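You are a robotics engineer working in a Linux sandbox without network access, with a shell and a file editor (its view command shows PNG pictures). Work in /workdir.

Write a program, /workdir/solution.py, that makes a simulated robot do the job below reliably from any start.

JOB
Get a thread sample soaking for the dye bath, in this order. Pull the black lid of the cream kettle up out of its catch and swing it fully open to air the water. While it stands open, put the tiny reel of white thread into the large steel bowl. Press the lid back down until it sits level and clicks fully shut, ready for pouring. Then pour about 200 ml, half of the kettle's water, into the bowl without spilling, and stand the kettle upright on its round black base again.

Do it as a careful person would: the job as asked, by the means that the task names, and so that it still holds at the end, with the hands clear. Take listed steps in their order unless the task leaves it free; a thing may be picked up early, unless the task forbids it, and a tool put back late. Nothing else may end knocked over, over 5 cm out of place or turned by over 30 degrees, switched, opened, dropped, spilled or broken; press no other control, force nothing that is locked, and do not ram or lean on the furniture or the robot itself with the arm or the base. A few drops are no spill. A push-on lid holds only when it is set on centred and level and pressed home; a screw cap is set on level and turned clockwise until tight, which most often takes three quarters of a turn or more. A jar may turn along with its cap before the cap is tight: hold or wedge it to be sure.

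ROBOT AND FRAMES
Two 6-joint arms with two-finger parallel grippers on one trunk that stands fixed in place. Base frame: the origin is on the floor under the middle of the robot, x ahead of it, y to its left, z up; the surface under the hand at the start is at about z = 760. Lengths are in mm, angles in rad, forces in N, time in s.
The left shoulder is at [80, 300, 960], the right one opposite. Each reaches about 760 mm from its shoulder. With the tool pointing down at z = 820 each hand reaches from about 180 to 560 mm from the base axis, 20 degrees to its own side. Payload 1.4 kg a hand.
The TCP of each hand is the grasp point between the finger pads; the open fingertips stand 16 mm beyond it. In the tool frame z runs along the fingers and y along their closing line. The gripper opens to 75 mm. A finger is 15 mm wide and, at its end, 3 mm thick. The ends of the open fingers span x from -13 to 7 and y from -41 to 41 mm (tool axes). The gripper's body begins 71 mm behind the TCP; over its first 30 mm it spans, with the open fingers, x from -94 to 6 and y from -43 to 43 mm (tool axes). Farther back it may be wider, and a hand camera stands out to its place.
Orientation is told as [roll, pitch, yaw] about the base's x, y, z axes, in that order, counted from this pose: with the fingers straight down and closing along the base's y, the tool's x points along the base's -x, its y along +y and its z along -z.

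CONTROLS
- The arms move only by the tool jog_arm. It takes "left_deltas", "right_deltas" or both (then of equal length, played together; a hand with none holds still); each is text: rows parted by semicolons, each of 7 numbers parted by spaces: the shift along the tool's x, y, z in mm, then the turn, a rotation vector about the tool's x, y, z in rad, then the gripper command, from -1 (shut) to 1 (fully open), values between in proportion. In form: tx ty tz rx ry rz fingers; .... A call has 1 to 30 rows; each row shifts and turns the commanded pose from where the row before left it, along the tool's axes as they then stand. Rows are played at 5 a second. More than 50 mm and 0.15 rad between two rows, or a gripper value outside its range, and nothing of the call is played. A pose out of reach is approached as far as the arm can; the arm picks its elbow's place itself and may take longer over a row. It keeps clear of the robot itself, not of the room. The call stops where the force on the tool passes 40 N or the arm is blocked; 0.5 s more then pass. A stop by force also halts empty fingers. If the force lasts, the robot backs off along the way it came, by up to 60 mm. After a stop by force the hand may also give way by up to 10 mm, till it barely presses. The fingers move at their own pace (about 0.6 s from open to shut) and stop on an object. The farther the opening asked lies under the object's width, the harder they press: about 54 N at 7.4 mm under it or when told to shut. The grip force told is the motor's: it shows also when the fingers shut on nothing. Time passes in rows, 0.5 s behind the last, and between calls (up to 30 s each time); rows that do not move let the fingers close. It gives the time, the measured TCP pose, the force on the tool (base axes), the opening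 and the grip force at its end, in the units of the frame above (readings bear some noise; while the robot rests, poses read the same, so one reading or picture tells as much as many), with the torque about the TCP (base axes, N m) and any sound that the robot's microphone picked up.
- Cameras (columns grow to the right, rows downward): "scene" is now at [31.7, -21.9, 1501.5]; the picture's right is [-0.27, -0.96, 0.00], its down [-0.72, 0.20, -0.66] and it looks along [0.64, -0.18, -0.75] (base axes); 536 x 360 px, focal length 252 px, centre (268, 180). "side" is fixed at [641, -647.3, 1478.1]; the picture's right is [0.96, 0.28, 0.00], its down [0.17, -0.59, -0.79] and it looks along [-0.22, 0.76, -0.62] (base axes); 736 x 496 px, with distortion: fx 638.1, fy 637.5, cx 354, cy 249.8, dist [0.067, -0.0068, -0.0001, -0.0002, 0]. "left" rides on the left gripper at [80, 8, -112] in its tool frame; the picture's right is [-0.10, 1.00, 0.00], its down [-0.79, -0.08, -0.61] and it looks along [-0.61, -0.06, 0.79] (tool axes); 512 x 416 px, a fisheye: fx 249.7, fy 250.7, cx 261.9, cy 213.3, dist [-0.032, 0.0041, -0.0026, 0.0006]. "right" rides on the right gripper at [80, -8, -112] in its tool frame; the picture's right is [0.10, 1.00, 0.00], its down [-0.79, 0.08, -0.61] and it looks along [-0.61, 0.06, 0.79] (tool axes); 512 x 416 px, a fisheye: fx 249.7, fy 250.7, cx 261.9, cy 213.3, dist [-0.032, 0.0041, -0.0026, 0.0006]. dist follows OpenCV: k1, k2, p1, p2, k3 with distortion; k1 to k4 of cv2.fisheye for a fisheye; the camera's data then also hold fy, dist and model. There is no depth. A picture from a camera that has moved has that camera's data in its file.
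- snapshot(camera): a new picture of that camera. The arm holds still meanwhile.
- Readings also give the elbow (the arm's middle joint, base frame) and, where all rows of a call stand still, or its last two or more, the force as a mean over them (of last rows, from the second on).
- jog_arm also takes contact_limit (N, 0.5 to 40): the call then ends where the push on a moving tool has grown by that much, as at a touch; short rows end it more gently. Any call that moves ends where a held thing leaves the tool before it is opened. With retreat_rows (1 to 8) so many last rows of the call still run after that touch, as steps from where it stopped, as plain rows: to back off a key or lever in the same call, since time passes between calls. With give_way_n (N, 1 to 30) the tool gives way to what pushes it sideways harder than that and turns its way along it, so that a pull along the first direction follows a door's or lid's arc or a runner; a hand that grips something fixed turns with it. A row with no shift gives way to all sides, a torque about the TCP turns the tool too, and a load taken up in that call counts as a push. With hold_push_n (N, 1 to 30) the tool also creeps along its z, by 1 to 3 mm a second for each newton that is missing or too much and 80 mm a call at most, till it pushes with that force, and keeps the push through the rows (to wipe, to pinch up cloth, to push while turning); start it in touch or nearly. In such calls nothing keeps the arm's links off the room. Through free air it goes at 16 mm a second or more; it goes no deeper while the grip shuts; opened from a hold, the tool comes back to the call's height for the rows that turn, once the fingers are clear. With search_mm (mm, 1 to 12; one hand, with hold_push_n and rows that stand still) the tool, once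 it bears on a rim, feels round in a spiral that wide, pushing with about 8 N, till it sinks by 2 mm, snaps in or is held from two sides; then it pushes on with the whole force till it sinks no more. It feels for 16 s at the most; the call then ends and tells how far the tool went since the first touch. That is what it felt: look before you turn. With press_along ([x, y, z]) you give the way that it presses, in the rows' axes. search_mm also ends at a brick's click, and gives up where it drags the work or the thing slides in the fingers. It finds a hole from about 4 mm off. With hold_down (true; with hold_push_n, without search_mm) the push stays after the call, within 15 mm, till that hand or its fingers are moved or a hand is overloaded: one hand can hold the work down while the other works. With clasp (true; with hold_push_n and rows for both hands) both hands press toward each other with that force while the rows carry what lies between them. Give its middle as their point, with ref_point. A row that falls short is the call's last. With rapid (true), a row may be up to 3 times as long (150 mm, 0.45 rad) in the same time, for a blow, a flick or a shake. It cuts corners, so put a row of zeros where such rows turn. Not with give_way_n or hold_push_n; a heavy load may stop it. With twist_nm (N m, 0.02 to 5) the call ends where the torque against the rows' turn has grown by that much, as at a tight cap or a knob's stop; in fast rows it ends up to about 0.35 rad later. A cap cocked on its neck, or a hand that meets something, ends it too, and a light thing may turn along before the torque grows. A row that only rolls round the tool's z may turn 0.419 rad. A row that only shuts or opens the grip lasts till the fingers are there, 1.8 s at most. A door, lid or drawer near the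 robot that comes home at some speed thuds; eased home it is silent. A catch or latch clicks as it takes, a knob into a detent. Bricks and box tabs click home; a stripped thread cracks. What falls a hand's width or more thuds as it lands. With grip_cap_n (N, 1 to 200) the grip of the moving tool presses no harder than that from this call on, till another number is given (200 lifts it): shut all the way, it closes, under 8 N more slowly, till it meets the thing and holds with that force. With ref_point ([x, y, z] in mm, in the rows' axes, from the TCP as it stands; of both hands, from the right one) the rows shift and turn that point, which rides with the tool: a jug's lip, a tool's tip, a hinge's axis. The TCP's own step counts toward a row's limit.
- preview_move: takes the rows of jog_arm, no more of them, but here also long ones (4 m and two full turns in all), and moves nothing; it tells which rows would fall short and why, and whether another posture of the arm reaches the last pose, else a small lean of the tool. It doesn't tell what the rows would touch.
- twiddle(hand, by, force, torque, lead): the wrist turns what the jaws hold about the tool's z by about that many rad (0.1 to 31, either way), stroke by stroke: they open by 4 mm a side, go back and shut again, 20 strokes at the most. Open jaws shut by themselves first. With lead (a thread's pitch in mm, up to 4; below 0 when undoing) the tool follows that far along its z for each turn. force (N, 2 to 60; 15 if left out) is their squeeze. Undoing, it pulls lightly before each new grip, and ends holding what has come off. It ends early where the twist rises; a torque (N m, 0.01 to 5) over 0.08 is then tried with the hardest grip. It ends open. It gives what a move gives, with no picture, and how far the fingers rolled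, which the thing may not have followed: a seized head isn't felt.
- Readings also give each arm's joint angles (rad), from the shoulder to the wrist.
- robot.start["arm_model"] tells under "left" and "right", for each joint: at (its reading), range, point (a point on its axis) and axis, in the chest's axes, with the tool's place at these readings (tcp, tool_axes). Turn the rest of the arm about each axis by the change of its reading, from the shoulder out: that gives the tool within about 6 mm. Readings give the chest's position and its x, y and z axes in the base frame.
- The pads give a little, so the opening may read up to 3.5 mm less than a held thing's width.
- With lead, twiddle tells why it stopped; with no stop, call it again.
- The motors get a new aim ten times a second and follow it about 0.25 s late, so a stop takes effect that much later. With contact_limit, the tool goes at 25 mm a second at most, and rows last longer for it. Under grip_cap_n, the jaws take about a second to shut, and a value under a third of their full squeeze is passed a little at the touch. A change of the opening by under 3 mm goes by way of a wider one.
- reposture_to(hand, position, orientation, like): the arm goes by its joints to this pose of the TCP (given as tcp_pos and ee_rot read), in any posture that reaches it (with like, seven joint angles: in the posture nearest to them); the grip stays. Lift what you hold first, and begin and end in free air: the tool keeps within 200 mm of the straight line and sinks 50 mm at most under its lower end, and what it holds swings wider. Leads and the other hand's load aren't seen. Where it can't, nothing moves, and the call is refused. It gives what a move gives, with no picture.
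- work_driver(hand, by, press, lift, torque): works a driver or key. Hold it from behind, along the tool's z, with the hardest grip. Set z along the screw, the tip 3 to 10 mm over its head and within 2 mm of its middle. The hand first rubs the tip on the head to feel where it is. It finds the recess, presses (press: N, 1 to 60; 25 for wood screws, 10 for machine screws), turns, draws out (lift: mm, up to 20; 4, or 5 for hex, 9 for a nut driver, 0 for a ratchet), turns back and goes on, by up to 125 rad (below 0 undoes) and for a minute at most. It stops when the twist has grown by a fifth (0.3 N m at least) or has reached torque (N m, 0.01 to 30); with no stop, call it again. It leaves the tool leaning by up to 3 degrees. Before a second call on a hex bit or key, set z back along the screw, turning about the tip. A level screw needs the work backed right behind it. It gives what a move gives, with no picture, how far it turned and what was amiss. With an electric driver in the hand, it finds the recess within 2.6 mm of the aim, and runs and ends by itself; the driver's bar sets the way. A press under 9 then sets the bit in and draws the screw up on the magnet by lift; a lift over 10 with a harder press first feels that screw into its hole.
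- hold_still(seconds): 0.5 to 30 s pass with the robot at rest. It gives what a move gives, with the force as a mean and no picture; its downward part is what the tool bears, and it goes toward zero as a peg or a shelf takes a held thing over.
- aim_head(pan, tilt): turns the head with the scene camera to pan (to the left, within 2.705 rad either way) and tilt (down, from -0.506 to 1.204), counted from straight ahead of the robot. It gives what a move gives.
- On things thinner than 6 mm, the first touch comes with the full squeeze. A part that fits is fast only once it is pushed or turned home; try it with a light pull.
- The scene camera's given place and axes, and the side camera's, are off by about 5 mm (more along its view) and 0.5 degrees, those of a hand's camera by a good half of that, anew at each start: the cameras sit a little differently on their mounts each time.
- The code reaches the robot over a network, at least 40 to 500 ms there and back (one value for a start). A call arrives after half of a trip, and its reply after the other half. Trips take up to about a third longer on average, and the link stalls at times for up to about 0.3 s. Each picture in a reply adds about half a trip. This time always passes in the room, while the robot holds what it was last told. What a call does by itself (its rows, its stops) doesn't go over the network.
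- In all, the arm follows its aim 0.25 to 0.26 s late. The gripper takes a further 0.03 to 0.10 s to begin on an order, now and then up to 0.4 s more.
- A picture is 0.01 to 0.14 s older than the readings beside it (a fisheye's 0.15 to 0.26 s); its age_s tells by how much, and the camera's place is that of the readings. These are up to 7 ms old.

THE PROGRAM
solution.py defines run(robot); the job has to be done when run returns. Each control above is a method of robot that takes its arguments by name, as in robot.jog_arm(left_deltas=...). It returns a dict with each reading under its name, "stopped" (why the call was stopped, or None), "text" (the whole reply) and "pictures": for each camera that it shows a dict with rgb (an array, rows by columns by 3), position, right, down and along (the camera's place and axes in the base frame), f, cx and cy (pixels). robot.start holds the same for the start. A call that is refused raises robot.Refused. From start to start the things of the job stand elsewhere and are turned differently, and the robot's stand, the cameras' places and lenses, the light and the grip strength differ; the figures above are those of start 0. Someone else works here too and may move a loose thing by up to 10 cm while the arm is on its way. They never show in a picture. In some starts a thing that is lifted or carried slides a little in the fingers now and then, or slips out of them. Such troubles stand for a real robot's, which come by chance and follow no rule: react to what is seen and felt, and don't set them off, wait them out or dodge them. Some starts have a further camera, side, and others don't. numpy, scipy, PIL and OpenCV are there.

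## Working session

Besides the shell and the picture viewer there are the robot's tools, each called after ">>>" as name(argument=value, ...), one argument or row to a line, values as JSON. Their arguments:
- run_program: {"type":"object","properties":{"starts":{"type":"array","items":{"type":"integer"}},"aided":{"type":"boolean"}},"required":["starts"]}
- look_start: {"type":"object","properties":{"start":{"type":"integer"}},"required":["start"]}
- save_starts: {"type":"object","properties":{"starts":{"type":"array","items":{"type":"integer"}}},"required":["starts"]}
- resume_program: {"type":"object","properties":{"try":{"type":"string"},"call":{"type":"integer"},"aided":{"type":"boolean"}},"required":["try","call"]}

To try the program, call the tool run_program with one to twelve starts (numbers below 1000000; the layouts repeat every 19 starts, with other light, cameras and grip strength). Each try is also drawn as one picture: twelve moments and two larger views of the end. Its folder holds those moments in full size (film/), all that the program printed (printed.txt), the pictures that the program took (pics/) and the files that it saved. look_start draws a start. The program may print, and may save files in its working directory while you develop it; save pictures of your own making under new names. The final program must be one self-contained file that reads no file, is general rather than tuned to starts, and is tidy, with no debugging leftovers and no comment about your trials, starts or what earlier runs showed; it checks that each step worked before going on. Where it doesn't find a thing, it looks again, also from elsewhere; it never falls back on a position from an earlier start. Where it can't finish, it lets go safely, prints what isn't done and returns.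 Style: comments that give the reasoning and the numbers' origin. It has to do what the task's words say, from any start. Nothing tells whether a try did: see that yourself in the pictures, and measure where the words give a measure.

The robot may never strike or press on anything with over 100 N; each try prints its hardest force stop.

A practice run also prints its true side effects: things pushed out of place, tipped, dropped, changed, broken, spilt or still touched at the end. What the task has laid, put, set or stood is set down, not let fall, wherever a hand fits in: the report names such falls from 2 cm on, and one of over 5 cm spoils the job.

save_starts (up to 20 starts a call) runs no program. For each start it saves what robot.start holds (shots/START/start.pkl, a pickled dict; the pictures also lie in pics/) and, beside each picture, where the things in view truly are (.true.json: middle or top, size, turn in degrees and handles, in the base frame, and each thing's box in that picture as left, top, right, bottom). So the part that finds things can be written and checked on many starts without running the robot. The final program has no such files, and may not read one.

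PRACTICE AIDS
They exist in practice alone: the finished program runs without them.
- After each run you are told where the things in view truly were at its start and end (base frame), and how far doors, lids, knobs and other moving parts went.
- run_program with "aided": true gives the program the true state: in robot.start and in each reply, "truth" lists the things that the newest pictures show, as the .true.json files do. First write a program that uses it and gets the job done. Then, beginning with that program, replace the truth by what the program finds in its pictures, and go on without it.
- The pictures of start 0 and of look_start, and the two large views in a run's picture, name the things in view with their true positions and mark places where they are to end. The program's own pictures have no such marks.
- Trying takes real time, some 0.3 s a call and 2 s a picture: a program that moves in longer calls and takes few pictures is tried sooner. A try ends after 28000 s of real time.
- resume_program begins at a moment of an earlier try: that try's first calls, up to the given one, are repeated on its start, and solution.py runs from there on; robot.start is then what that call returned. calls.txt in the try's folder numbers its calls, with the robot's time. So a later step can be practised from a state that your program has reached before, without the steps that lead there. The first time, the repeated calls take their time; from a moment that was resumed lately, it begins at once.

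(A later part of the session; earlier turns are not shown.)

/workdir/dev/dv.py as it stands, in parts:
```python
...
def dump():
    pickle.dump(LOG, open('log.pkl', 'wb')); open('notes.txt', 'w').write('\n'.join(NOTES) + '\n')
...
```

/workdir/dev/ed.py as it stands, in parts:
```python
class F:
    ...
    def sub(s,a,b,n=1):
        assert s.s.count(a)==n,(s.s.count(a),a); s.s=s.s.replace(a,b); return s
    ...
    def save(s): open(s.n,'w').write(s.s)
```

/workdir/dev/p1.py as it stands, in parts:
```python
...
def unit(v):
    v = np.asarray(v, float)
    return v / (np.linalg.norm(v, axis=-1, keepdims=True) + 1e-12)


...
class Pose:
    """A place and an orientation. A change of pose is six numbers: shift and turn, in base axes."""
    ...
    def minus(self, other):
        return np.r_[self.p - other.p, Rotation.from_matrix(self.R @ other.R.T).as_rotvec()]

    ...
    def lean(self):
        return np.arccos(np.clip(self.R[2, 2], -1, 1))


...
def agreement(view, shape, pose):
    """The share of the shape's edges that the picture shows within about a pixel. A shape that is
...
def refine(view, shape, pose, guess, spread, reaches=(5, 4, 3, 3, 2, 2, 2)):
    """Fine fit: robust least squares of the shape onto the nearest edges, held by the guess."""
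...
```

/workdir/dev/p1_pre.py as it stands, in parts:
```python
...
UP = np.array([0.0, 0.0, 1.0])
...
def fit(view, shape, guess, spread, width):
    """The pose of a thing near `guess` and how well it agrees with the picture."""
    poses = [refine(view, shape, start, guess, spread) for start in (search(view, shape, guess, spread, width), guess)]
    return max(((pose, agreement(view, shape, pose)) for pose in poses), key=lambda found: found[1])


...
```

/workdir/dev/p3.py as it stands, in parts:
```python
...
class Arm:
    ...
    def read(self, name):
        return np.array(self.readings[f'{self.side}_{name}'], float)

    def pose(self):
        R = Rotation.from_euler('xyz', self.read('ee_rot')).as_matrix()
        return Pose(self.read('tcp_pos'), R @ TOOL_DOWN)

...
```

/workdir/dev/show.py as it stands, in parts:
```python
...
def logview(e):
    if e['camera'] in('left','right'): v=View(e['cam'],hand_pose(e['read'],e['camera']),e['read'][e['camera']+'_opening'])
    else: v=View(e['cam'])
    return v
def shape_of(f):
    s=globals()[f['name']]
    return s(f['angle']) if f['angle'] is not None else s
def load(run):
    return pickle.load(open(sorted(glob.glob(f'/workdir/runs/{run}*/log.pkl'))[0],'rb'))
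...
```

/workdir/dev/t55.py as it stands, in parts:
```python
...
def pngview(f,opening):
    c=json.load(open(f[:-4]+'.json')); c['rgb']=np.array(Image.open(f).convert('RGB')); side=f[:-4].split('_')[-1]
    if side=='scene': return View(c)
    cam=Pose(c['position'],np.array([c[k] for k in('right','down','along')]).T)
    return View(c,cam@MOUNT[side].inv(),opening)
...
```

View /tmp/a1.png

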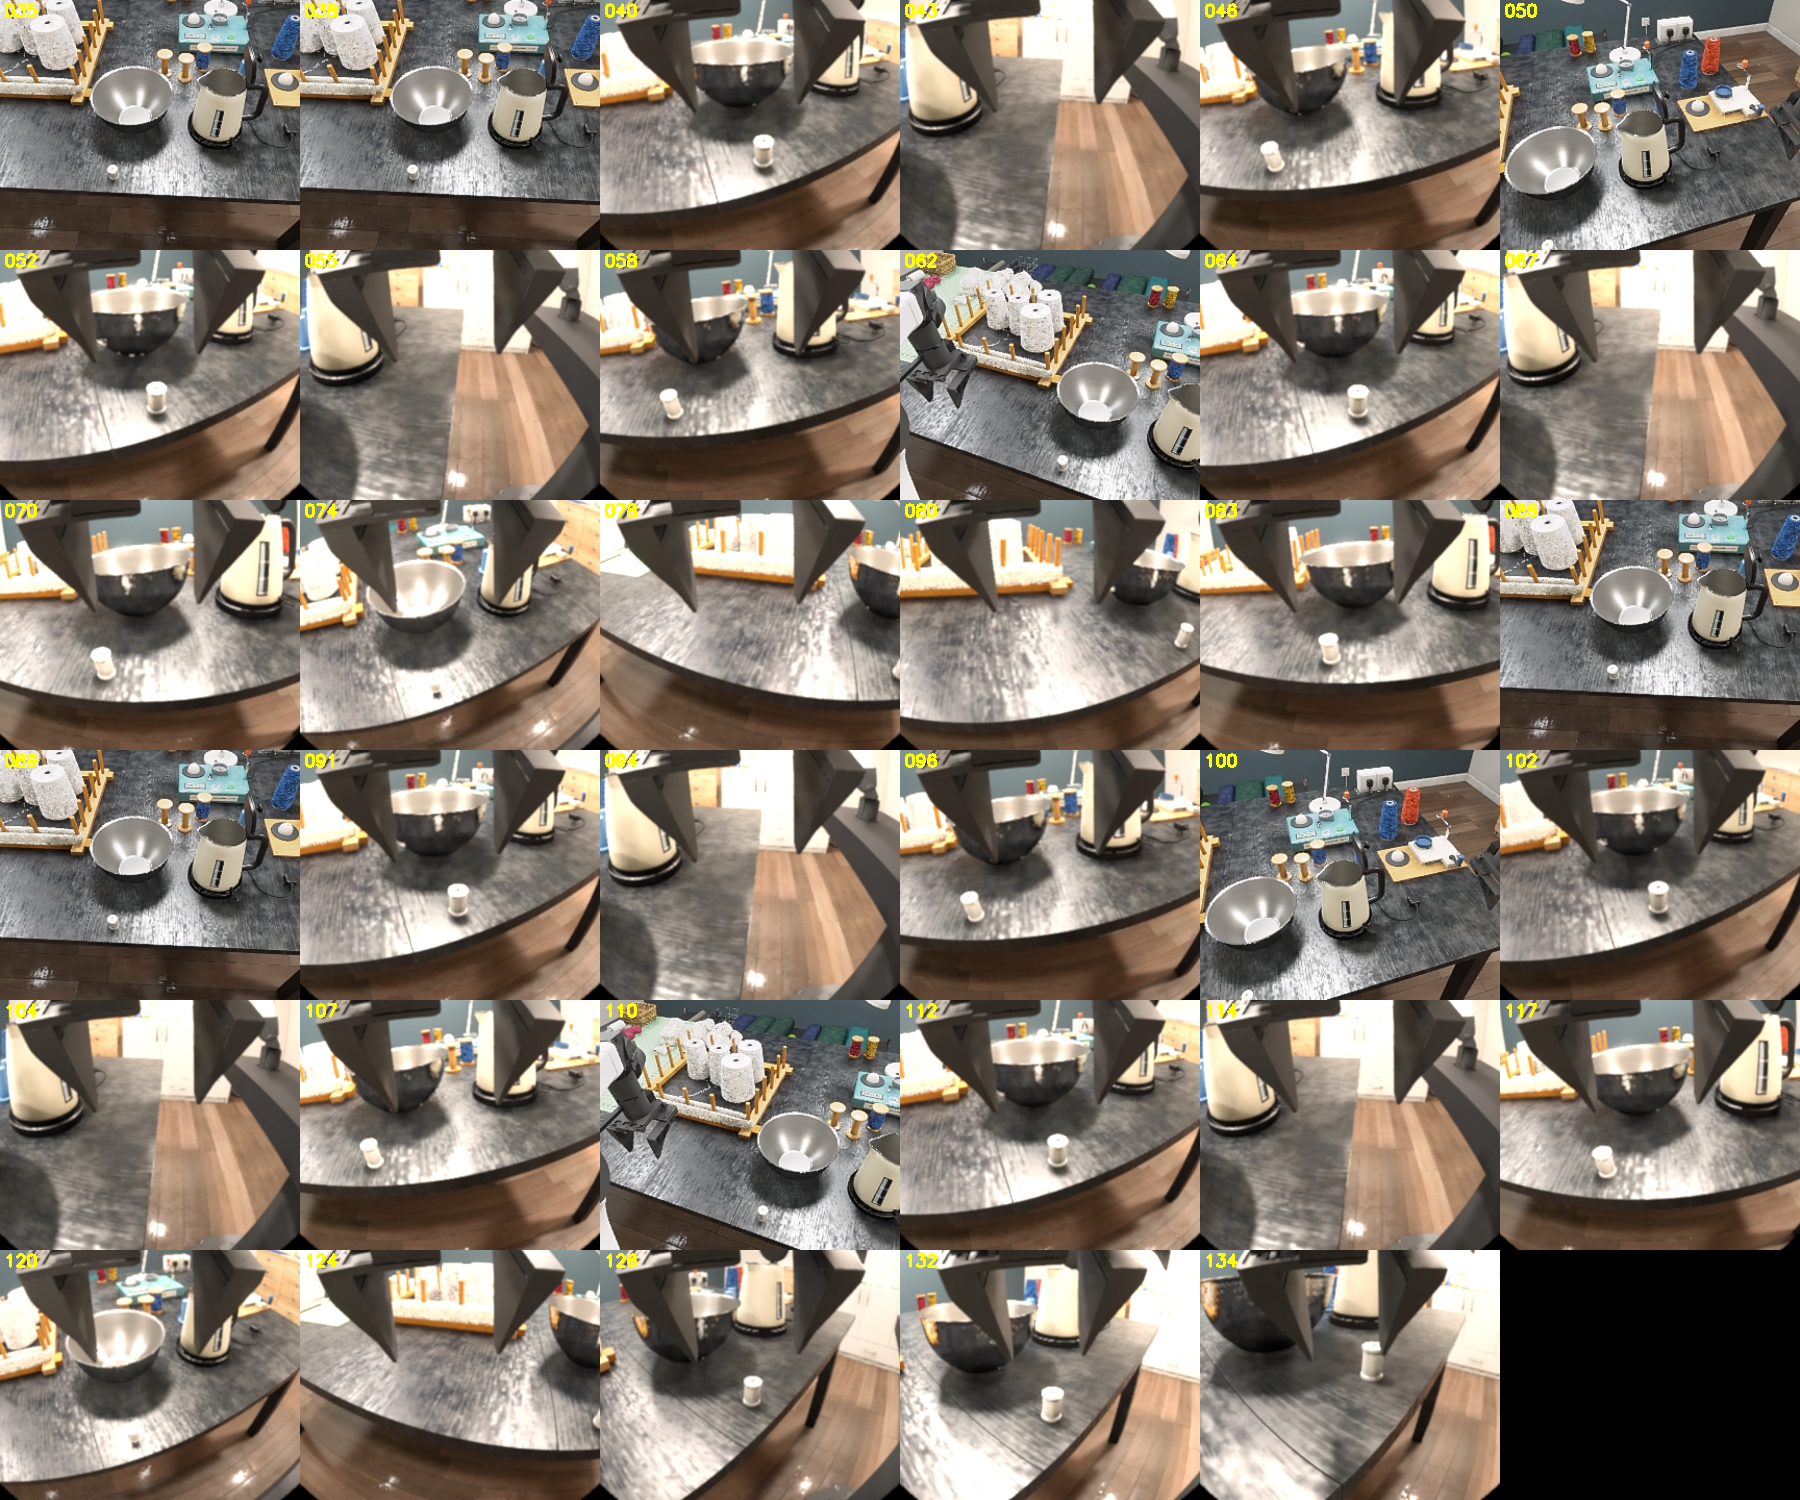

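View /tmp/a2.png

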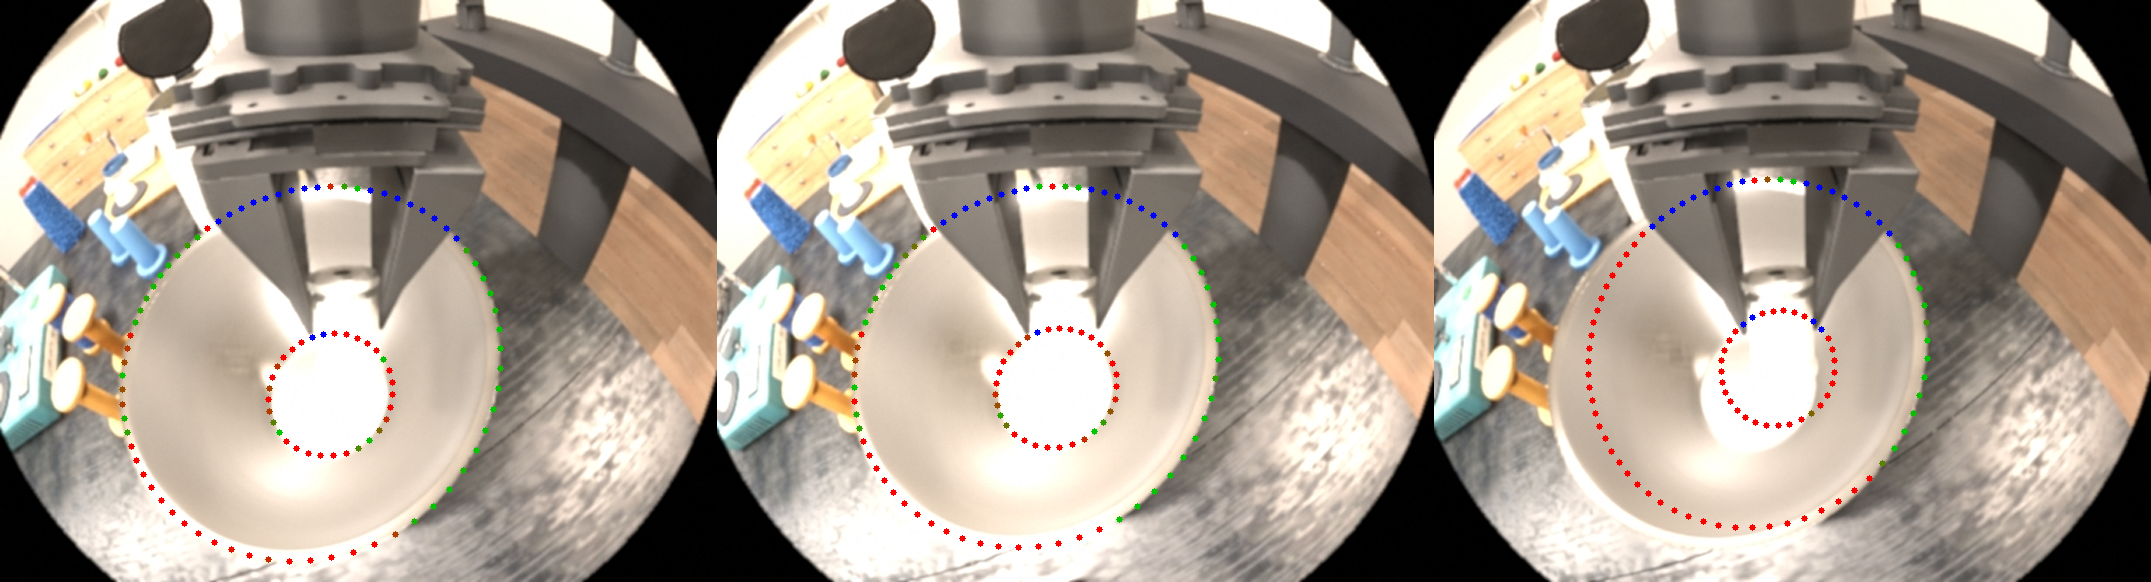

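```bash
cd /workdir/dev; cat > t57.py <<'EOF'
exec(open('/workdir/dev/t55.py').read().split("if __name__=='__main__':\n  ims")[0])
S=pickle.load(open('set.pkl','rb'))
for e in S:
    if e['camera']=='left' and e['fits'][0]['name']=='bowl_shape' and len(e['fits'])==1:
        f=e['fits'][0]; P=Pose(*f['pose']); G=Pose(*f['guess']); v=logview(e)
        print(e['run'],e['n'],'%.2f'%f['score'],'rim',(P(UP*124)-G(UP*124)).round(),'lean %.1f'%np.degrees(P.lean()),'cam',v.pose.p.round(),'piv',v.pivot.round(),'G',G.p.round(),'burnt %.2f'%v.burnt[v.free>0].mean())
for n in (156,163,171,181):
    v=pngview(f'/workdir/runs/053_start450413/pics/{n}_left.png',25); print(n,v.pose.p.round(),v.pivot.round(),'%.2f'%v.burnt[v.free>0].mean())
print([t for t in S[-1]['truth']])
EOF
python3 t57.py
```

```text
040_start10606 52 0.66 rim [-7.  6.  1.] lean 2.4 cam [ 576.  293. 1094.] piv [575. 214. 980.] G [601. 188. 760.] burnt 0.04
040_start10606 55 0.54 rim [-2. -1.  1.] lean 2.7 cam [ 580.  298. 1036.] piv [583. 219. 923.] G [599. 192. 761.] burnt 0.01
040_start10606 64 0.71 rim [-8.  3.  2.] lean 2.7 cam [ 577.  295. 1093.] piv [578. 216. 979.] G [601. 188. 760.] burnt 0.01
040_start11707 48 0.68 rim [ 12. -10.  10.] lean 2.7 cam [ 621.  233. 1082.] piv [629. 149. 971.] G [645. 122. 760.] burnt 0.01
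040_start11707 52 0.70 rim [-2. -1.  0.] lean 2.7 cam [ 639.  224. 1033.] piv [658. 135. 928.] G [662. 110. 770.] burnt 0.02
040_start11707 62 0.70 rim [ 12. -10.  11.] lean 2.8 cam [ 619.  232. 1087.] piv [628. 147. 977.] G [645. 122. 760.] burnt 0.01
040_start12808 64 0.40 rim [14. -5. 10.] lean 6.5 cam [ 613.  228. 1090.] piv [614. 147. 978.] G [635. 117. 760.] burnt 0.01
040_start12808 68 0.35 rim [-0.  0. -3.] lean 6.8 cam [ 623.  221. 1046.] piv [641. 137. 937.] G [662. 112. 771.] burnt 0.00
040_start12808 77 0.66 rim [ 8. -7. -8.] lean 1.2 cam [ 635.  212. 1080.] piv [660. 122. 977.] G [675.  93. 760.] burnt 0.00
040_start12808 84 0.63 rim [ 8. -7. -9.] lean 0.9 cam [ 637.  212. 1077.] piv [661. 122. 974.] G [675.  93. 760.] burnt 0.00
040_start12808 91 0.65 rim [ 9. -7. -9.] lean 0.8 cam [ 636.  210. 1078.] piv [661. 120. 975.] G [675.  93. 760.] burnt 0.05
040_start12808 98 0.63 rim [ 8. -7. -8.] lean 1.2 cam [ 637.  213. 1078.] piv [662. 123. 976.] G [675.  93. 760.] burnt 0.00
040_start5101 67 0.73 rim [-8.  1.  1.] lean 2.9 cam [ 572.  234. 1092.] piv [562. 157. 979.] G [585. 126. 760.] burnt 0.01
040_start5101 69 0.69 rim [ 1. -2.  1.] lean 2.7 cam [ 583.  222. 1047.] piv [570. 149. 930.] G [574. 132. 761.] burnt 0.00
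040_start5101 79 0.74 rim [-7.  3.  1.] lean 2.5 cam [ 574.  235. 1088.] piv [563. 158. 975.] G [585. 126. 760.] burnt 0.02
040_start6202 45 0.66 rim [  5. -13.  13.] lean 4.8 cam [ 611.  230. 1094.] piv [613. 150. 982.] G [631. 121. 760.] burnt 0.00
040_start6202 48 0.67 rim [-5.  1. -1.] lean 5.0 cam [ 620.  210. 1053.] piv [629. 132. 941.] G [646. 110. 773.] burnt 0.01
040_start6202 58 0.66 rim [  6. -10.   6.] lean 4.0 cam [ 611.  231. 1090.] piv [614. 150. 983.] G [631. 121. 760.] burnt 0.03
040_start7303 46 0.70 rim [-1.  4.  0.] lean 0.5 cam [ 614.  235. 1093.] piv [617. 154. 981.] G [635. 129. 760.] burnt 0.05
040_start7303 49 0.64 rim [ 2. -0.  0.] lean 1.1 cam [ 628.  238. 1038.] piv [631. 156. 926.] G [633. 133. 760.] burnt 0.05
040_start7303 59 0.67 rim [-2.  2. -1.] lean 0.9 cam [ 615.  238. 1090.] piv [618. 157. 979.] G [635. 129. 760.] burnt 0.03
040_start8404 46 0.63 rim [ 8.  4. -4.] lean 3.6 cam [ 592.  194. 1088.] piv [574. 117. 974.] G [597.  88. 760.] burnt 0.10
040_start8404 48 0.60 rim [ 3. -4.  1.] lean 3.7 cam [ 615.  186. 1036.] piv [604. 109. 922.] G [599.  97. 756.] burnt 0.08
040_start8404 59 0.71 rim [ 6.  3. -4.] lean 2.9 cam [ 591.  195. 1093.] piv [575. 118. 979.] G [597.  88. 760.] burnt 0.02
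040_start9505 46 0.68 rim [  5. -11.   1.] lean 0.6 cam [ 487.  294. 1088.] piv [479. 216. 974.] G [505. 188. 760.] burnt 0.01
040_start9505 49 0.66 rim [-1.  1. -3.] lean 1.2 cam [ 510.  282. 1037.] piv [501. 203. 924.] G [509. 176. 761.] burnt 0.01
040_start9505 58 0.68 rim [ 7. -7.  2.] lean 1.6 cam [ 486.  294. 1090.] piv [480. 216. 976.] G [505. 188. 760.] burnt 0.02
041_start10606 68 0.64 rim [-6.  6.  1.] lean 1.6 cam [ 577.  292. 1093.] piv [575. 213. 980.] G [601. 188. 760.] burnt 0.05
041_start10606 70 0.60 rim [-2. -0.  0.] lean 2.0 cam [ 584.  299. 1043.] piv [584. 218. 932.] G [597. 191. 761.] burnt 0.02
041_start10606 79 0.68 rim [-8.  1.  2.] lean 2.6 cam [ 576.  295. 1094.] piv [576. 217. 981.] G [601. 188. 760.] burnt 0.00
041_start11 63 0.70 rim [11.  2.  4.] lean 1.4 cam [ 560.  225. 1087.] piv [546. 146. 974.] G [571. 120. 760.] burnt 0.00
041_start11 66 0.62 rim [2. 2. 0.] lean 1.3 cam [ 588.  219. 1039.] piv [573. 142. 924.] G [580. 124. 764.] burnt 0.00
041_start11 74 0.71 rim [10. -0.  4.] lean 1.4 cam [ 560.  228. 1087.] piv [548. 149. 973.] G [571. 120. 760.] burnt 0.00
041_start12808 53 0.69 rim [ 5. -7. -9.] lean 0.9 cam [ 611.  229. 1088.] piv [616. 144. 978.] G [636. 118. 760.] burnt 0.02
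041_start12808 56 0.71 rim [ 1. -0.  1.] lean 0.6 cam [ 635.  217. 1026.] piv [642. 132. 916.] G [639. 111. 751.] burnt 0.00
041_start12808 65 0.73 rim [ 5. -5. -9.] lean 0.8 cam [ 614.  227. 1088.] piv [620. 143. 977.] G [636. 118. 760.] burnt 0.01
041_start13909 62 0.71 rim [-3.  2. -1.] lean 0.9 cam [ 630.  302. 1086.] piv [652. 219. 978.] G [668. 195. 760.] burnt 0.03
041_start13909 65 0.70 rim [ 0. -2.  1.] lean 0.5 cam [ 645.  306. 1034.] piv [664. 222. 926.] G [666. 196. 760.] burnt 0.03
041_start13909 75 0.71 rim [-3. -2.  4.] lean 0.8 cam [ 629.  305. 1088.] piv [653. 222. 978.] G [668. 195. 760.] burnt 0.02
041_start15010 45 0.72 rim [-3.  5. -5.] lean 2.8 cam [ 565.  230. 1094.] piv [555. 151. 981.] G [577. 120. 760.] burnt 0.01
041_start15010 48 0.70 rim [ 3.  4. -0.] lean 3.3 cam [ 586.  229. 1036.] piv [570. 150. 923.] G [568. 125. 755.] burnt 0.04
041_start15010 57 0.76 rim [-3.  4. -4.] lean 2.2 cam [ 568.  231. 1093.] piv [556. 152. 980.] G [577. 120. 760.] burnt 0.00
041_start16111 80 0.68 rim [ 13. -14.  19.] lean 5.6 cam [ 612.  243. 1084.] piv [613. 161. 974.] G [633. 135. 760.] burnt 0.00
041_start16111 84 0.71 rim [-4.  3.  3.] lean 6.1 cam [ 626.  230. 1051.] piv [638. 144. 942.] G [656. 117. 780.] burnt 0.03
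041_start16111 94 0.68 rim [ 16. -11.  25.] lean 5.9 cam [ 611.  244. 1086.] piv [613. 162. 973.] G [633. 135. 760.] burnt 0.05
041_start17212 59 0.64 rim [ -3. -11.   5.] lean 3.3 cam [ 515.  223. 1097.] piv [501. 144. 984.] G [521. 112. 760.] burnt 0.04
041_start17212 62 0.56 rim [-1.  2. -1.] lean 3.4 cam [ 527.  212. 1044.] piv [513. 130. 934.] G [520.  94. 765.] burnt 0.05
041_start17212 71 0.67 rim [ -2. -10.   8.] lean 3.1 cam [ 516.  220. 1093.] piv [500. 143. 979.] G [521. 112. 760.] burnt 0.02
041_start8404 47 0.68 rim [ 8.  4. -4.] lean 3.0 cam [ 591.  192. 1093.] piv [574. 115. 980.] G [596.  87. 760.] burnt 0.07
041_start8404 50 0.57 rim [ 3. -4.  1.] lean 3.4 cam [ 610.  185. 1036.] piv [600. 111. 920.] G [600.  97. 756.] burnt 0.09
041_start8404 61 0.72 rim [ 8.  4. -4.] lean 3.4 cam [ 589.  193. 1090.] piv [572. 117. 976.] G [596.  87. 760.] burnt 0.06
042_start18313 46 0.67 rim [-3. -2.  6.] lean 3.4 cam [ 618.  214. 1088.] piv [630. 128. 980.] G [641.  99. 760.] burnt 0.09
042_start18313 48 0.69 rim [-2.  2. -2.] lean 3.1 cam [ 628.  209. 1041.] piv [635. 123. 933.] G [644.  92. 767.] burnt 0.05
042_start18313 58 0.71 rim [-3. -1.  8.] lean 3.0 cam [ 618.  214. 1090.] piv [630. 129. 980.] G [641.  99. 760.] burnt 0.05
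042_start18313 175 0.69 rim [-3. -2.  6.] lean 2.7 cam [ 619.  212. 1089.] piv [630. 128. 980.] G [642.  99. 760.] burnt 0.06
042_start19414 43 0.54 rim [13. -3. 12.] lean 0.8 cam [ 531.  279. 1091.] piv [524. 200. 978.] G [551. 171. 760.] burnt 0.15
042_start19414 46 0.66 rim [-4. -1. -3.] lean 2.4 cam [ 561.  270. 1055.] piv [555. 194. 940.] G [565. 170. 772.] burnt 0.02
042_start19414 57 0.67 rim [11. -2. 10.] lean 2.1 cam [ 533.  279. 1092.] piv [526. 201. 978.] G [551. 171. 760.] burnt 0.04
042_start19414 174 0.57 rim [11. -3.  9.] lean 1.6 cam [ 530.  280. 1096.] piv [525. 202. 983.] G [551. 171. 760.] burnt 0.11
042_start20515 63 0.70 rim [16.  3.  8.] lean 3.1 cam [ 590.  278. 1086.] piv [586. 199. 972.] G [614. 175. 760.] burnt 0.03
042_start20515 66 0.63 rim [-0. -1.  2.] lean 1.6 cam [ 623.  287. 1037.] piv [621. 201. 928.] G [627. 172. 768.] burnt 0.04
042_start20515 76 0.64 rim [15. -0.  9.] lean 3.3 cam [ 589.  280. 1087.] piv [586. 200. 972.] G [614. 175. 760.] burnt 0.08
042_start20515 192 0.72 rim [15. -1.  9.] lean 2.7 cam [ 589.  280. 1089.] piv [586. 200. 975.] G [614. 175. 760.] burnt 0.02
042_start21616 63 0.72 rim [1. 4. 7.] lean 3.9 cam [ 558.  250. 1094.] piv [549. 172. 981.] G [571. 139. 760.] burnt 0.05
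042_start21616 65 0.64 rim [-1.  2.  2.] lean 3.0 cam [ 568.  254. 1042.] piv [564. 172. 930.] G [579. 137. 767.] burnt 0.06
042_start21616 75 0.72 rim [-0.  1.  8.] lean 3.9 cam [ 559.  249. 1092.] piv [549. 172. 979.] G [571. 139. 760.] burnt 0.03
042_start21616 192 0.76 rim [0. 1. 8.] lean 3.3 cam [ 558.  251. 1094.] piv [550. 173. 981.] G [571. 139. 760.] burnt 0.02
046_start1003 51 0.69 rim [1. 0. 8.] lean 2.1 cam [ 540.  280. 1096.] piv [536. 201. 982.] G [560. 168. 760.] burnt 0.00
046_start1003 54 0.67 rim [-2. -0.  0.] lean 2.5 cam [ 551.  276. 1049.] piv [550. 197. 935.] G [566. 168. 768.] burnt 0.00
046_start1003 63 0.72 rim [1. 0. 9.] lean 2.2 cam [ 541.  278. 1095.] piv [537. 200. 981.] G [560. 168. 760.] burnt 0.00
046_start102104 44 0.65 rim [4. 5. 3.] lean 2.5 cam [ 508.  209. 1094.] piv [488. 131. 979.] G [509.  98. 760.] burnt 0.06
046_start102104 47 0.64 rim [ 0.  5. -1.] lean 2.9 cam [ 524.  214. 1042.] piv [507. 132. 930.] G [515.  98. 763.] burnt 0.02
046_start102104 56 0.72 rim [5. 5. 4.] lean 2.5 cam [ 510.  209. 1092.] piv [489. 132. 977.] G [509.  98. 760.] burnt 0.04
046_start11707 51 0.65 rim [ 12. -10.   9.] lean 2.6 cam [ 619.  233. 1091.] piv [629. 149. 981.] G [645. 122. 760.] burnt 0.03
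046_start11707 54 0.72 rim [-0.  0.  2.] lean 1.7 cam [ 639.  225. 1040.] piv [659. 136. 935.] G [662. 110. 769.] burnt 0.01
046_start11707 64 0.66 rim [ 13. -10.  12.] lean 2.4 cam [ 620.  235. 1092.] piv [628. 150. 982.] G [645. 122. 760.] burnt 0.06
046_start306486 49 0.69 rim [ 3. -4. 10.] lean 3.4 cam [ 613.  220. 1090.] piv [623. 137. 980.] G [635. 104. 760.] burnt 0.03
046_start306486 52 0.67 rim [-2.  2. -1.] lean 3.5 cam [ 629.  214. 1040.] piv [637. 126. 934.] G [643.  95. 770.] burnt 0.01
046_start306486 62 0.70 rim [ 3. -3. 10.] lean 3.7 cam [ 616.  217. 1086.] piv [623. 134. 976.] G [635. 104. 760.] burnt 0.01
048_start721643 63 0.70 rim [ 3. -3.  3.] lean 1.6 cam [ 565.  302. 1089.] piv [563. 222. 975.] G [591. 198. 760.] burnt 0.02
048_start721643 66 0.59 rim [-2. -1. -0.] lean 2.2 cam [ 583.  299. 1039.] piv [583. 219. 926.] G [597. 193. 763.] burnt 0.00
048_start721643 76 0.68 rim [ 3. -6.  4.] lean 2.0 cam [ 565.  301. 1087.] piv [563. 222. 973.] G [591. 198. 760.] burnt 0.00
156 [ 612.  244. 1091.] [612. 162. 980.] 0.13
163 [ 611.  246. 1092.] [612. 166. 980.] 0.19
171 [ 612.  247. 1090.] [613. 166. 978.] 0.10
181 [ 611.  244. 1088.] [610. 165. 975.] 0.12
[{'name': 'thread spool', 'centre': [412.0, 168.0, 781.0], 'size': [28.0, 28.0, 43.0], 'yaw': -135.0, 'tilt': 0, 'foot_top_z': [760.0, 803.0]}, {'name': 'dye bowl', 'centre': [638.0, 132.0, 822.0], 'size': [260.0, 256.0, 125.0], 'yaw': -10.0, 'tilt': 0, 'foot_top_z': [760.0, 885.0]}, {'name': 'kettle', 'centre': [611.0, -172.0, 874.0], 'size': [219.0, 156.0, 196.0], 'yaw': -89.0, 'tilt': 0, 'foot_top_z': [776.0, 972.0], 'handles': [[612.0, -266.0, 889.0]]}]
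```

```bash
cd /workdir/dev; nproc; cat ed.py; cat > t58.py <<'EOF'
# regression of the logged looks: old against new options, with an optional gain
import os; os.environ['OMP_NUM_THREADS']='1'; os.environ['OPENBLAS_NUM_THREADS']='1'
exec(open('/workdir/dev/t55.py').read().split("if __name__=='__main__':\n  ims")[0])
cv2.setNumThreads(1)
import multiprocessing as mp
S=pickle.load(open('set.pkl','rb'))
def job(a):
    i,gain,opt=a; e=dict(S[i]); OPT.update(bloom=opt[0],hide=opt[1])
    e['cam']=dict(e['cam'],rgb=np.clip(e['cam']['rgb'][:,:,:3]*gain,0,255))
    v=logview(e); out=[]
    for f in e['fits']:
        v.pose=Pose(*f['view']); G=Pose(*f['guess']); sp=f['spread']
        if opt[2] and len(e['fits'])==15: sp=np.c_[sp,np.r_[opt[2]*unit(G.p-v.pose.p),0,0,0]]
        P,s=fit(v,shape_of(f),G,sp,f['width']); out.append((P.p,P.R,s))
    return out
if __name__=='__main__':
    import collections
    idx=[i for i,e in enumerate(S) if e['camera']!='scene']
    print(collections.Counter((S[i]['camera'],S[i]['fits'][0]['name'],len(S[i]['fits'])) for i in idx))
    R={}
    with mp.Pool(int(sys.argv[1])) as p:
        for gain in (1,1.25):
            for opt in ((0,0,0),(1.3,3,20)):
                R[gain,opt]=dict(zip(idx,p.map(job,[(i,gain,opt) for i in idx],4))); print(gain,opt,flush=True)
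    pickle.dump(R,open('t58.pkl','wb'))
EOF
time timeout 560 python3 t58.py $(nproc)
```

```text
2
class F:
    def __init__(s,n): s.n=n; s.s=open(n).read()
    def sub(s,a,b,n=1):
        assert s.s.count(a)==n,(s.s.count(a),a); s.s=s.s.replace(a,b); return s
    def between(s,a,b,new):
        i=s.s.index(a); j=s.s.index(b,i) if b else len(s.s); s.s=s.s[:i]+new+s.s[j:]; return s
    def save(s): open(s.n,'w').write(s.s)
Counter({('right', 'kettle_shape', 1): 222, ('left', 'kettle_shape', 1): 171, ('right', 'kettle_body', 1): 100, ('left', 'kettle_shape', 2): 85, ('left', 'bowl_shape', 1): 82, ('left', 'reel_shape', 15): 68, ('left', 'reel_shape', 1): 67, ('left', 'kettle_shape', 11): 1, ('left', 'kettle_shape', 3): 1})
1 (0, 0, 0)
real	9m20.037s
user	0m1.212s
sys	0m0.784s
```

```bash
cd /workdir/dev; python3 - <<'EOF'
from ed import F
f=F('t58.py')
f.sub("        P,s=fit(v,shape_of(f),G,sp,f['width']); out.append((P.p,P.R,s))",
"""        if len(e['fits'])==15 and opt[2]: P,s=fit(v,shape_of(f),G,sp,f['width'])
        else: P=refine(v,shape_of(f),Pose(*f['pose']),G,sp); s=agreement(v,shape_of(f),P)
        out.append((P.p,P.R,s))""")
f.save()
EOF
time timeout 570 python3 t58.py 2
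```

```text
Counter({('right', 'kettle_shape', 1): 222, ('left', 'kettle_shape', 1): 171, ('right', 'kettle_body', 1): 100, ('left', 'kettle_shape', 2): 85, ('left', 'bowl_shape', 1): 82, ('left', 'reel_shape', 15): 68, ('left', 'reel_shape', 1): 67, ('left', 'kettle_shape', 11): 1, ('left', 'kettle_shape', 3): 1})
1 (0, 0, 0)
1 (1.3, 3, 20)
1.25 (0, 0, 0)
1.25 (1.3, 3, 20)
real	8m23.977s
user	14m42.224s
sys	1m14.300s
```

```bash
cd /workdir/dev; cat > t59.py <<'EOF'
exec(open('/workdir/dev/t55.py').read().split("if __name__=='__main__':\n  ims")[0])
import collections
S=pickle.load(open('set.pkl','rb')); R=pickle.load(open('t58.pkl','rb')); keys=list(R)
np.set_printoptions(precision=2,suppress=True,linewidth=200)
groups=collections.defaultdict(list)
for i in R[keys[0]]:
    e=S[i]
    if len(e['fits'])==15: continue
    for j,f in enumerate(e['fits'][:2]):
        if f['score']>.4: groups[e['camera'],f['name']].append((i,j))
for g,ij in groups.items():
    print(g,len(ij))
    ref=[Pose(*R[keys[0]][i][j][:2]) for i,j in ij]
    for k in keys:
        s=np.array([R[k][i][j][2] for i,j in ij]); d=np.array([Pose(*R[k][i][j][:2]).minus(r) for (i,j),r in zip(ij,ref)])
        print('  ',k,'score min/5/50',np.percentile(s,[0,5,50]),'shift 50/95/max',np.percentile(np.linalg.norm(d[:,:3],axis=1),[50,95,100]),'turn',np.degrees(np.percentile(np.linalg.norm(d[:,3:],axis=1),[50,95,100])))
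print('finds')
for i in R[keys[0]]:
    e=S[i]
    if len(e['fits'])!=15: continue
    T=[t for t in e['truth'] if t['name']=='thread spool']; line=f"{e['run']:18s}{e['n']:4d} "
    for k in keys:
        a=R[k][i]; t=np.array(T[0]['centre']) if T else np.zeros(3)
        near=[x[2] for x in a if np.linalg.norm((x[0]-t)[:2])<40]; far=[x[2] for x in a if np.linalg.norm((x[0]-t)[:2])>=40]
        b=max(a,key=lambda x:x[2])
        line+=f"| {max(near+[0]):.2f} {max(far+[0]):.2f} {'U' if abs(b[1][2,2])>.7 else 'L'}{np.linalg.norm(b[0]-t) if T else 0:4.0f} "
    print(line,T and T[0]['tilt'])
EOF
python3 t59.py
```

```text
('right', 'kettle_body') 100
   (1, (0, 0, 0)) score min/5/50 [0.78 0.86 0.9 ] shift 50/95/max [0. 0. 0.] turn [0. 0. 0.]
   (1, (1.3, 3, 20)) score min/5/50 [0.78 0.86 0.9 ] shift 50/95/max [0.   0.03 0.06] turn [0.   0.01 0.05]
   (1.25, (0, 0, 0)) score min/5/50 [0.8  0.85 0.9 ] shift 50/95/max [0.17 0.92 1.34] turn [0.04 0.26 0.37]
   (1.25, (1.3, 3, 20)) score min/5/50 [0.8  0.84 0.9 ] shift 50/95/max [0.31 2.21 2.96] turn [0.1  0.48 0.76]
('right', 'kettle_shape') 222
   (1, (0, 0, 0)) score min/5/50 [0.58 0.75 0.8 ] shift 50/95/max [0. 0. 0.] turn [0. 0. 0.]
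   (1, (1.3, 3, 20)) score min/5/50 [0.56 0.75 0.8 ] shift 50/95/max [0.01 0.22 0.5 ] turn [0.   0.09 0.3 ]
   (1.25, (0, 0, 0)) score min/5/50 [0.57 0.74 0.8 ] shift 50/95/max [0.07 0.46 2.02] turn [0.03 0.21 0.43]
   (1.25, (1.3, 3, 20)) score min/5/50 [0.58 0.74 0.8 ] shift 50/95/max [0.2  2.09 3.54] turn [0.1  0.78 1.33]
('left', 'reel_shape') 61
   (1, (0, 0, 0)) score min/5/50 [0.63 0.72 0.85] shift 50/95/max [0. 0. 0.] turn [0. 0. 0.]
   (1, (1.3, 3, 20)) score min/5/50 [0.58 0.66 0.81] shift 50/95/max [0.66 7.47 8.77] turn [0.37 2.22 3.22]
   (1.25, (0, 0, 0)) score min/5/50 [0.31 0.56 0.83] shift 50/95/max [0.89 2.49 4.03] turn [0.74 1.68 2.66]
   (1.25, (1.3, 3, 20)) score min/5/50 [0.45 0.59 0.77] shift 50/95/max [3.21 6.47 7.3 ] turn [1.13 2.03 2.6 ]
('left', 'bowl_shape') 164
   (1, (0, 0, 0)) score min/5/50 [0.39 0.6  0.72] shift 50/95/max [0. 0. 0.] turn [0. 0. 0.]
   (1, (1.3, 3, 20)) score min/5/50 [0.39 0.62 0.72] shift 50/95/max [0.79 2.77 5.94] turn [0.34 1.62 2.55]
   (1.25, (0, 0, 0)) score min/5/50 [0.4  0.5  0.65] shift 50/95/max [0.6  2.85 6.73] turn [0.23 1.91 2.66]
   (1.25, (1.3, 3, 20)) score min/5/50 [0.4  0.61 0.71] shift 50/95/max [1.29 2.9  6.51] turn [0.53 1.76 2.77]
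('left', 'kettle_shape') 259
   (1, (0, 0, 0)) score min/5/50 [0.5  0.68 0.82] shift 50/95/max [0. 0. 0.] turn [0. 0. 0.]
   (1, (1.3, 3, 20)) score min/5/50 [0.49 0.67 0.82] shift 50/95/max [ 0.03  1.41 28.57] turn [0.02 0.5  7.92]
   (1.25, (0, 0, 0)) score min/5/50 [0.51 0.68 0.81] shift 50/95/max [0.39 1.14 2.21] turn [0.09 0.36 0.84]
   (1.25, (1.3, 3, 20)) score min/5/50 [0.47 0.65 0.8 ] shift 50/95/max [ 1.41  4.38 14.77] turn [0.4  1.58 5.7 ]
finds
040_start10606      35 | 0.86 0.51 U  15 | 0.84 0.45 U  16 | 0.82 0.49 U  13 | 0.86 0.45 U  20  0
040_start11707      32 | 0.93 0.57 U  13 | 0.92 0.57 U  19 | 0.89 0.60 U  11 | 0.88 0.53 U  22  0
040_start12808      33 | 0.88 0.57 U  14 | 0.89 0.58 U  18 | 0.89 0.59 U  13 | 0.76 0.72 U  29  0
040_start12808      46 | 0.87 0.47 U  11 | 0.87 0.33 U  14 | 0.89 0.48 U  10 | 0.76 0.42 U  24  0
040_start5101       36 | 0.83 0.59 U  15 | 0.71 0.52 U  20 | 0.83 0.63 U  15 | 0.75 0.68 U  21  0
040_start5101       50 | 0.91 0.00 U  16 | 0.82 0.39 U  21 | 0.90 0.00 U  15 | 0.77 0.45 U  24  0
040_start6202       32 | 0.76 0.55 U  27 | 0.78 0.52 U  25 | 0.76 0.58 U  17 | 0.81 0.61 U  27  0
040_start7303       33 | 0.90 0.57 U   6 | 0.89 0.59 U   8 | 0.89 0.60 U   4 | 0.87 0.43 U  19  0
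040_start8404       32 | 0.86 0.48 U  22 | 0.82 0.47 U  22 | 0.86 0.48 U  15 | 0.74 0.44 U  23  0
040_start9505       33 | 0.91 0.49 U  17 | 0.88 0.63 U  26 | 0.82 0.45 U  16 | 0.85 0.53 U  28  0
041_start10606      35 | 0.87 0.42 U  15 | 0.87 0.26 U  16 | 0.87 0.45 U  14 | 0.89 0.37 U  20  0
041_start10606      52 | 0.90 0.30 U  15 | 0.90 0.30 U  15 | 0.83 0.35 U  14 | 0.90 0.36 U  26  0
041_start11         32 | 0.83 0.34 U  10 | 0.85 0.44 U  10 | 0.83 0.34 U  10 | 0.80 0.00 U  11  0
041_start11         51 | 0.94 0.56 U   3 | 0.94 0.54 U   3 | 0.94 0.57 U   3 | 0.95 0.49 U   7  0
041_start12808      36 | 0.87 0.60 U  25 | 0.87 0.57 U  23 | 0.87 0.60 U  23 | 0.76 0.67 U  32  0
041_start13909      33 | 0.92 0.49 U   6 | 0.90 0.53 U  10 | 0.90 0.53 U   4 | 0.85 0.54 U  22  0
041_start13909      48 | 0.93 0.31 U   6 | 0.93 0.26 U   4 | 0.92 0.35 U   3 | 0.84 0.28 U  17  0
041_start15010      33 | 0.85 0.00 U  12 | 0.76 0.54 U  17 | 0.86 0.00 U  11 | 0.76 0.60 U  19  0
041_start16111      32 | 0.62 0.64 L  43 | 0.89 0.60 U  31 | 0.48 0.60 L  47 | 0.86 0.78 U  31  0
041_start16111      34 | 0.00 0.49 L 195 | 0.00 0.47 L 179 | 0.00 0.50 L 195 | 0.00 0.49 L 183  0
041_start16111      36 | 0.00 0.63 L 107 | 0.00 0.68 L 140 | 0.00 0.57 L  90 | 0.00 0.57 L 107  0
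041_start16111      41 | 0.39 0.62 L  44 | 0.86 0.62 U  34 | 0.43 0.57 U  44 | 0.88 0.66 U  33  0
041_start16111      43 | 0.00 0.53 L 198 | 0.00 0.54 L 201 | 0.00 0.55 L 198 | 0.00 0.56 L 201  0
041_start16111      45 | 0.00 0.67 L 124 | 0.00 0.63 L 165 | 0.00 0.57 L 160 | 0.00 0.67 L 126  0
041_start16111      50 | 0.66 0.57 U  38 | 0.89 0.62 U  32 | 0.49 0.62 U  41 | 0.88 0.63 U  32  0
041_start16111      52 | 0.00 0.45 L 176 | 0.00 0.46 L 180 | 0.00 0.47 L 176 | 0.00 0.56 L 254  0
041_start16111      54 | 0.00 0.64 L  95 | 0.00 0.65 L 109 | 0.00 0.51 L  84 | 0.00 0.64 L 120  0
041_start16111      60 | 0.66 0.64 U  37 | 0.85 0.58 U  35 | 0.46 0.57 U  41 | 0.81 0.73 U  32  0
041_start16111      62 | 0.72 0.48 U  19 | 0.73 0.32 U  23 | 0.68 0.47 U  20 | 0.77 0.00 U  24  0
041_start17212      30 | 0.90 0.40 U  13 | 0.91 0.44 U  12 | 0.87 0.41 U  12 | 0.90 0.45 U  21  0
041_start17212      44 | 0.91 0.33 U  11 | 0.90 0.27 U  11 | 0.89 0.00 U  11 | 0.91 0.30 U  19  0
041_start8404       34 | 0.88 0.48 U  17 | 0.77 0.50 U  21 | 0.88 0.49 U  16 | 0.77 0.52 U  22  0
042_start18313      32 | 0.84 0.63 U  24 | 0.90 0.71 U  33 | 0.64 0.67 L  66 | 0.69 0.69 L  24  0
042_start19414      31 | 0.90 0.50 U  11 | 0.85 0.34 U  20 | 0.52 0.56 L  41 | 0.78 0.41 U  21  0
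042_start20515      34 | 0.83 0.46 U   7 | 0.78 0.44 U  13 | 0.81 0.44 U   7 | 0.82 0.48 U  14  0
042_start20515      49 | 0.93 0.49 U   7 | 0.84 0.49 U  11 | 0.85 0.51 U   9 | 0.91 0.50 U  10  0
042_start21616      33 | 0.88 0.35 U  21 | 0.89 0.37 U  22 | 0.86 0.38 U  16 | 0.87 0.49 U  29  0
042_start21616      46 | 0.93 0.53 U  17 | 0.80 0.54 U  29 | 0.90 0.51 U  15 | 0.93 0.59 U  31  0
046_start1003       35 | 0.92 0.61 U  11 | 0.92 0.38 U  11 | 0.90 0.63 U  10 | 0.85 0.59 U  19  0
046_start102104     31 | 0.92 0.51 U  18 | 0.86 0.51 U  28 | 0.81 0.53 U  17 | 0.91 0.53 U  30  0
046_start11707      36 | 0.92 0.56 U  13 | 0.91 0.54 U  18 | 0.88 0.57 U  11 | 0.85 0.63 U  22  0
046_start306486     34 | 0.91 0.63 U  22 | 0.93 0.59 U  25 | 0.75 0.65 U  21 | 0.92 0.63 U  27  0
048_start721643     33 | 0.89 0.39 U  15 | 0.89 0.22 U  15 | 0.89 0.45 U  15 | 0.87 0.44 U  21  0
048_start721643     46 | 0.89 0.35 U  10 | 0.89 0.30 U  11 | 0.88 0.39 U   9 | 0.89 0.33 U  20  0
054_start450413     33 | 0.47 0.52 L  42 | 0.77 0.72 U  29 | 0.34 0.46 L  69 | 0.75 0.41 U  29  0
054_start450413     35 | 0.00 0.47 L 178 | 0.00 0.59 L 244 | 0.00 0.50 L 178 | 0.00 0.58 L 242  0
054_start450413     37 | 0.00 0.53 L 124 | 0.00 0.53 U 125 | 0.00 0.40 L 186 | 0.00 0.54 U 124  0
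054_start450413     42 | 0.54 0.48 U  40 | 0.82 0.62 U  27 | 0.44 0.49 U  43 | 0.76 0.65 U  27  0
054_start450413     44 | 0.00 0.37 L 191 | 0.00 0.39 L 194 | 0.00 0.41 L 192 | 0.00 0.42 L 195  0
054_start450413     46 | 0.00 0.48 L 111 | 0.00 0.52 U 125 | 0.00 0.48 L 110 | 0.00 0.58 L 198  0
054_start450413     51 | 0.57 0.47 U  38 | 0.89 0.45 U  26 | 0.53 0.43 U  39 | 0.71 0.48 L  29  0
054_start450413     53 | 0.00 0.41 L 178 | 0.00 0.45 L 202 | 0.00 0.45 L 178 | 0.00 0.44 L 179  0
054_start450413     55 | 0.00 0.44 L  88 | 0.00 0.57 L 113 | 0.00 0.37 L 105 | 0.00 0.54 L 159  0
054_start450413     61 | 0.00 0.42 L 205 | 0.00 0.63 L 205 | 0.00 0.42 L 301 | 0.00 0.48 L 283  0
054_start450413     63 | 0.00 0.46 L 305 | 0.00 0.54 L 303 | 0.00 0.23 L 308 | 0.00 0.52 U 339  0
054_start450413     65 | 0.00 0.42 L 110 | 0.00 0.43 L 106 | 0.00 0.44 L 110 | 0.00 0.45 L 107  0
054_start450413     72 | 0.40 0.56 U  41 | 0.80 0.63 U  28 | 0.33 0.50 L  44 | 0.75 0.59 U  28  0
054_start450413     74 | 0.00 0.49 L 239 | 0.00 0.49 L 241 | 0.00 0.48 L 181 | 0.00 0.41 L 192  0
054_start450413     76 | 0.00 0.50 L 111 | 0.00 0.53 L 162 | 0.00 0.48 L 111 | 0.00 0.56 L 203  0
054_start450413     81 | 0.56 0.51 U  38 | 0.85 0.54 U  26 | 0.43 0.53 L  71 | 0.75 0.79 L  59  0
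054_start450413     83 | 0.00 0.36 L 189 | 0.00 0.36 L 192 | 0.00 0.40 L 189 | 0.00 0.39 L 193  0
054_start450413     85 | 0.00 0.50 L 112 | 0.00 0.55 L 123 | 0.00 0.43 L 112 | 0.00 0.61 L 111  0
054_start450413     90 | 0.57 0.48 U  38 | 0.86 0.56 U  25 | 0.53 0.44 U  40 | 0.69 0.53 L  24  0
054_start450413     92 | 0.00 0.37 L 184 | 0.00 0.37 L 185 | 0.00 0.49 L 241 | 0.00 0.41 L 242  0
054_start450413     94 | 0.00 0.42 L  88 | 0.00 0.55 L  61 | 0.00 0.39 L 105 | 0.00 0.59 L 160  0
054_start450413    100 | 0.00 0.45 L 283 | 0.00 0.45 L 284 | 0.00 0.48 L 283 | 0.00 0.48 L 283  0
054_start450413    102 | 0.00 0.47 L 306 | 0.00 0.51 L 295 | 0.00 0.31 L 320 | 0.00 0.56 L 305  0
054_start450413    104 | 0.62 0.47 U  20 | 0.85 0.51 U  20 | 0.54 0.46 U  20 | 0.74 0.47 U  21  0
```

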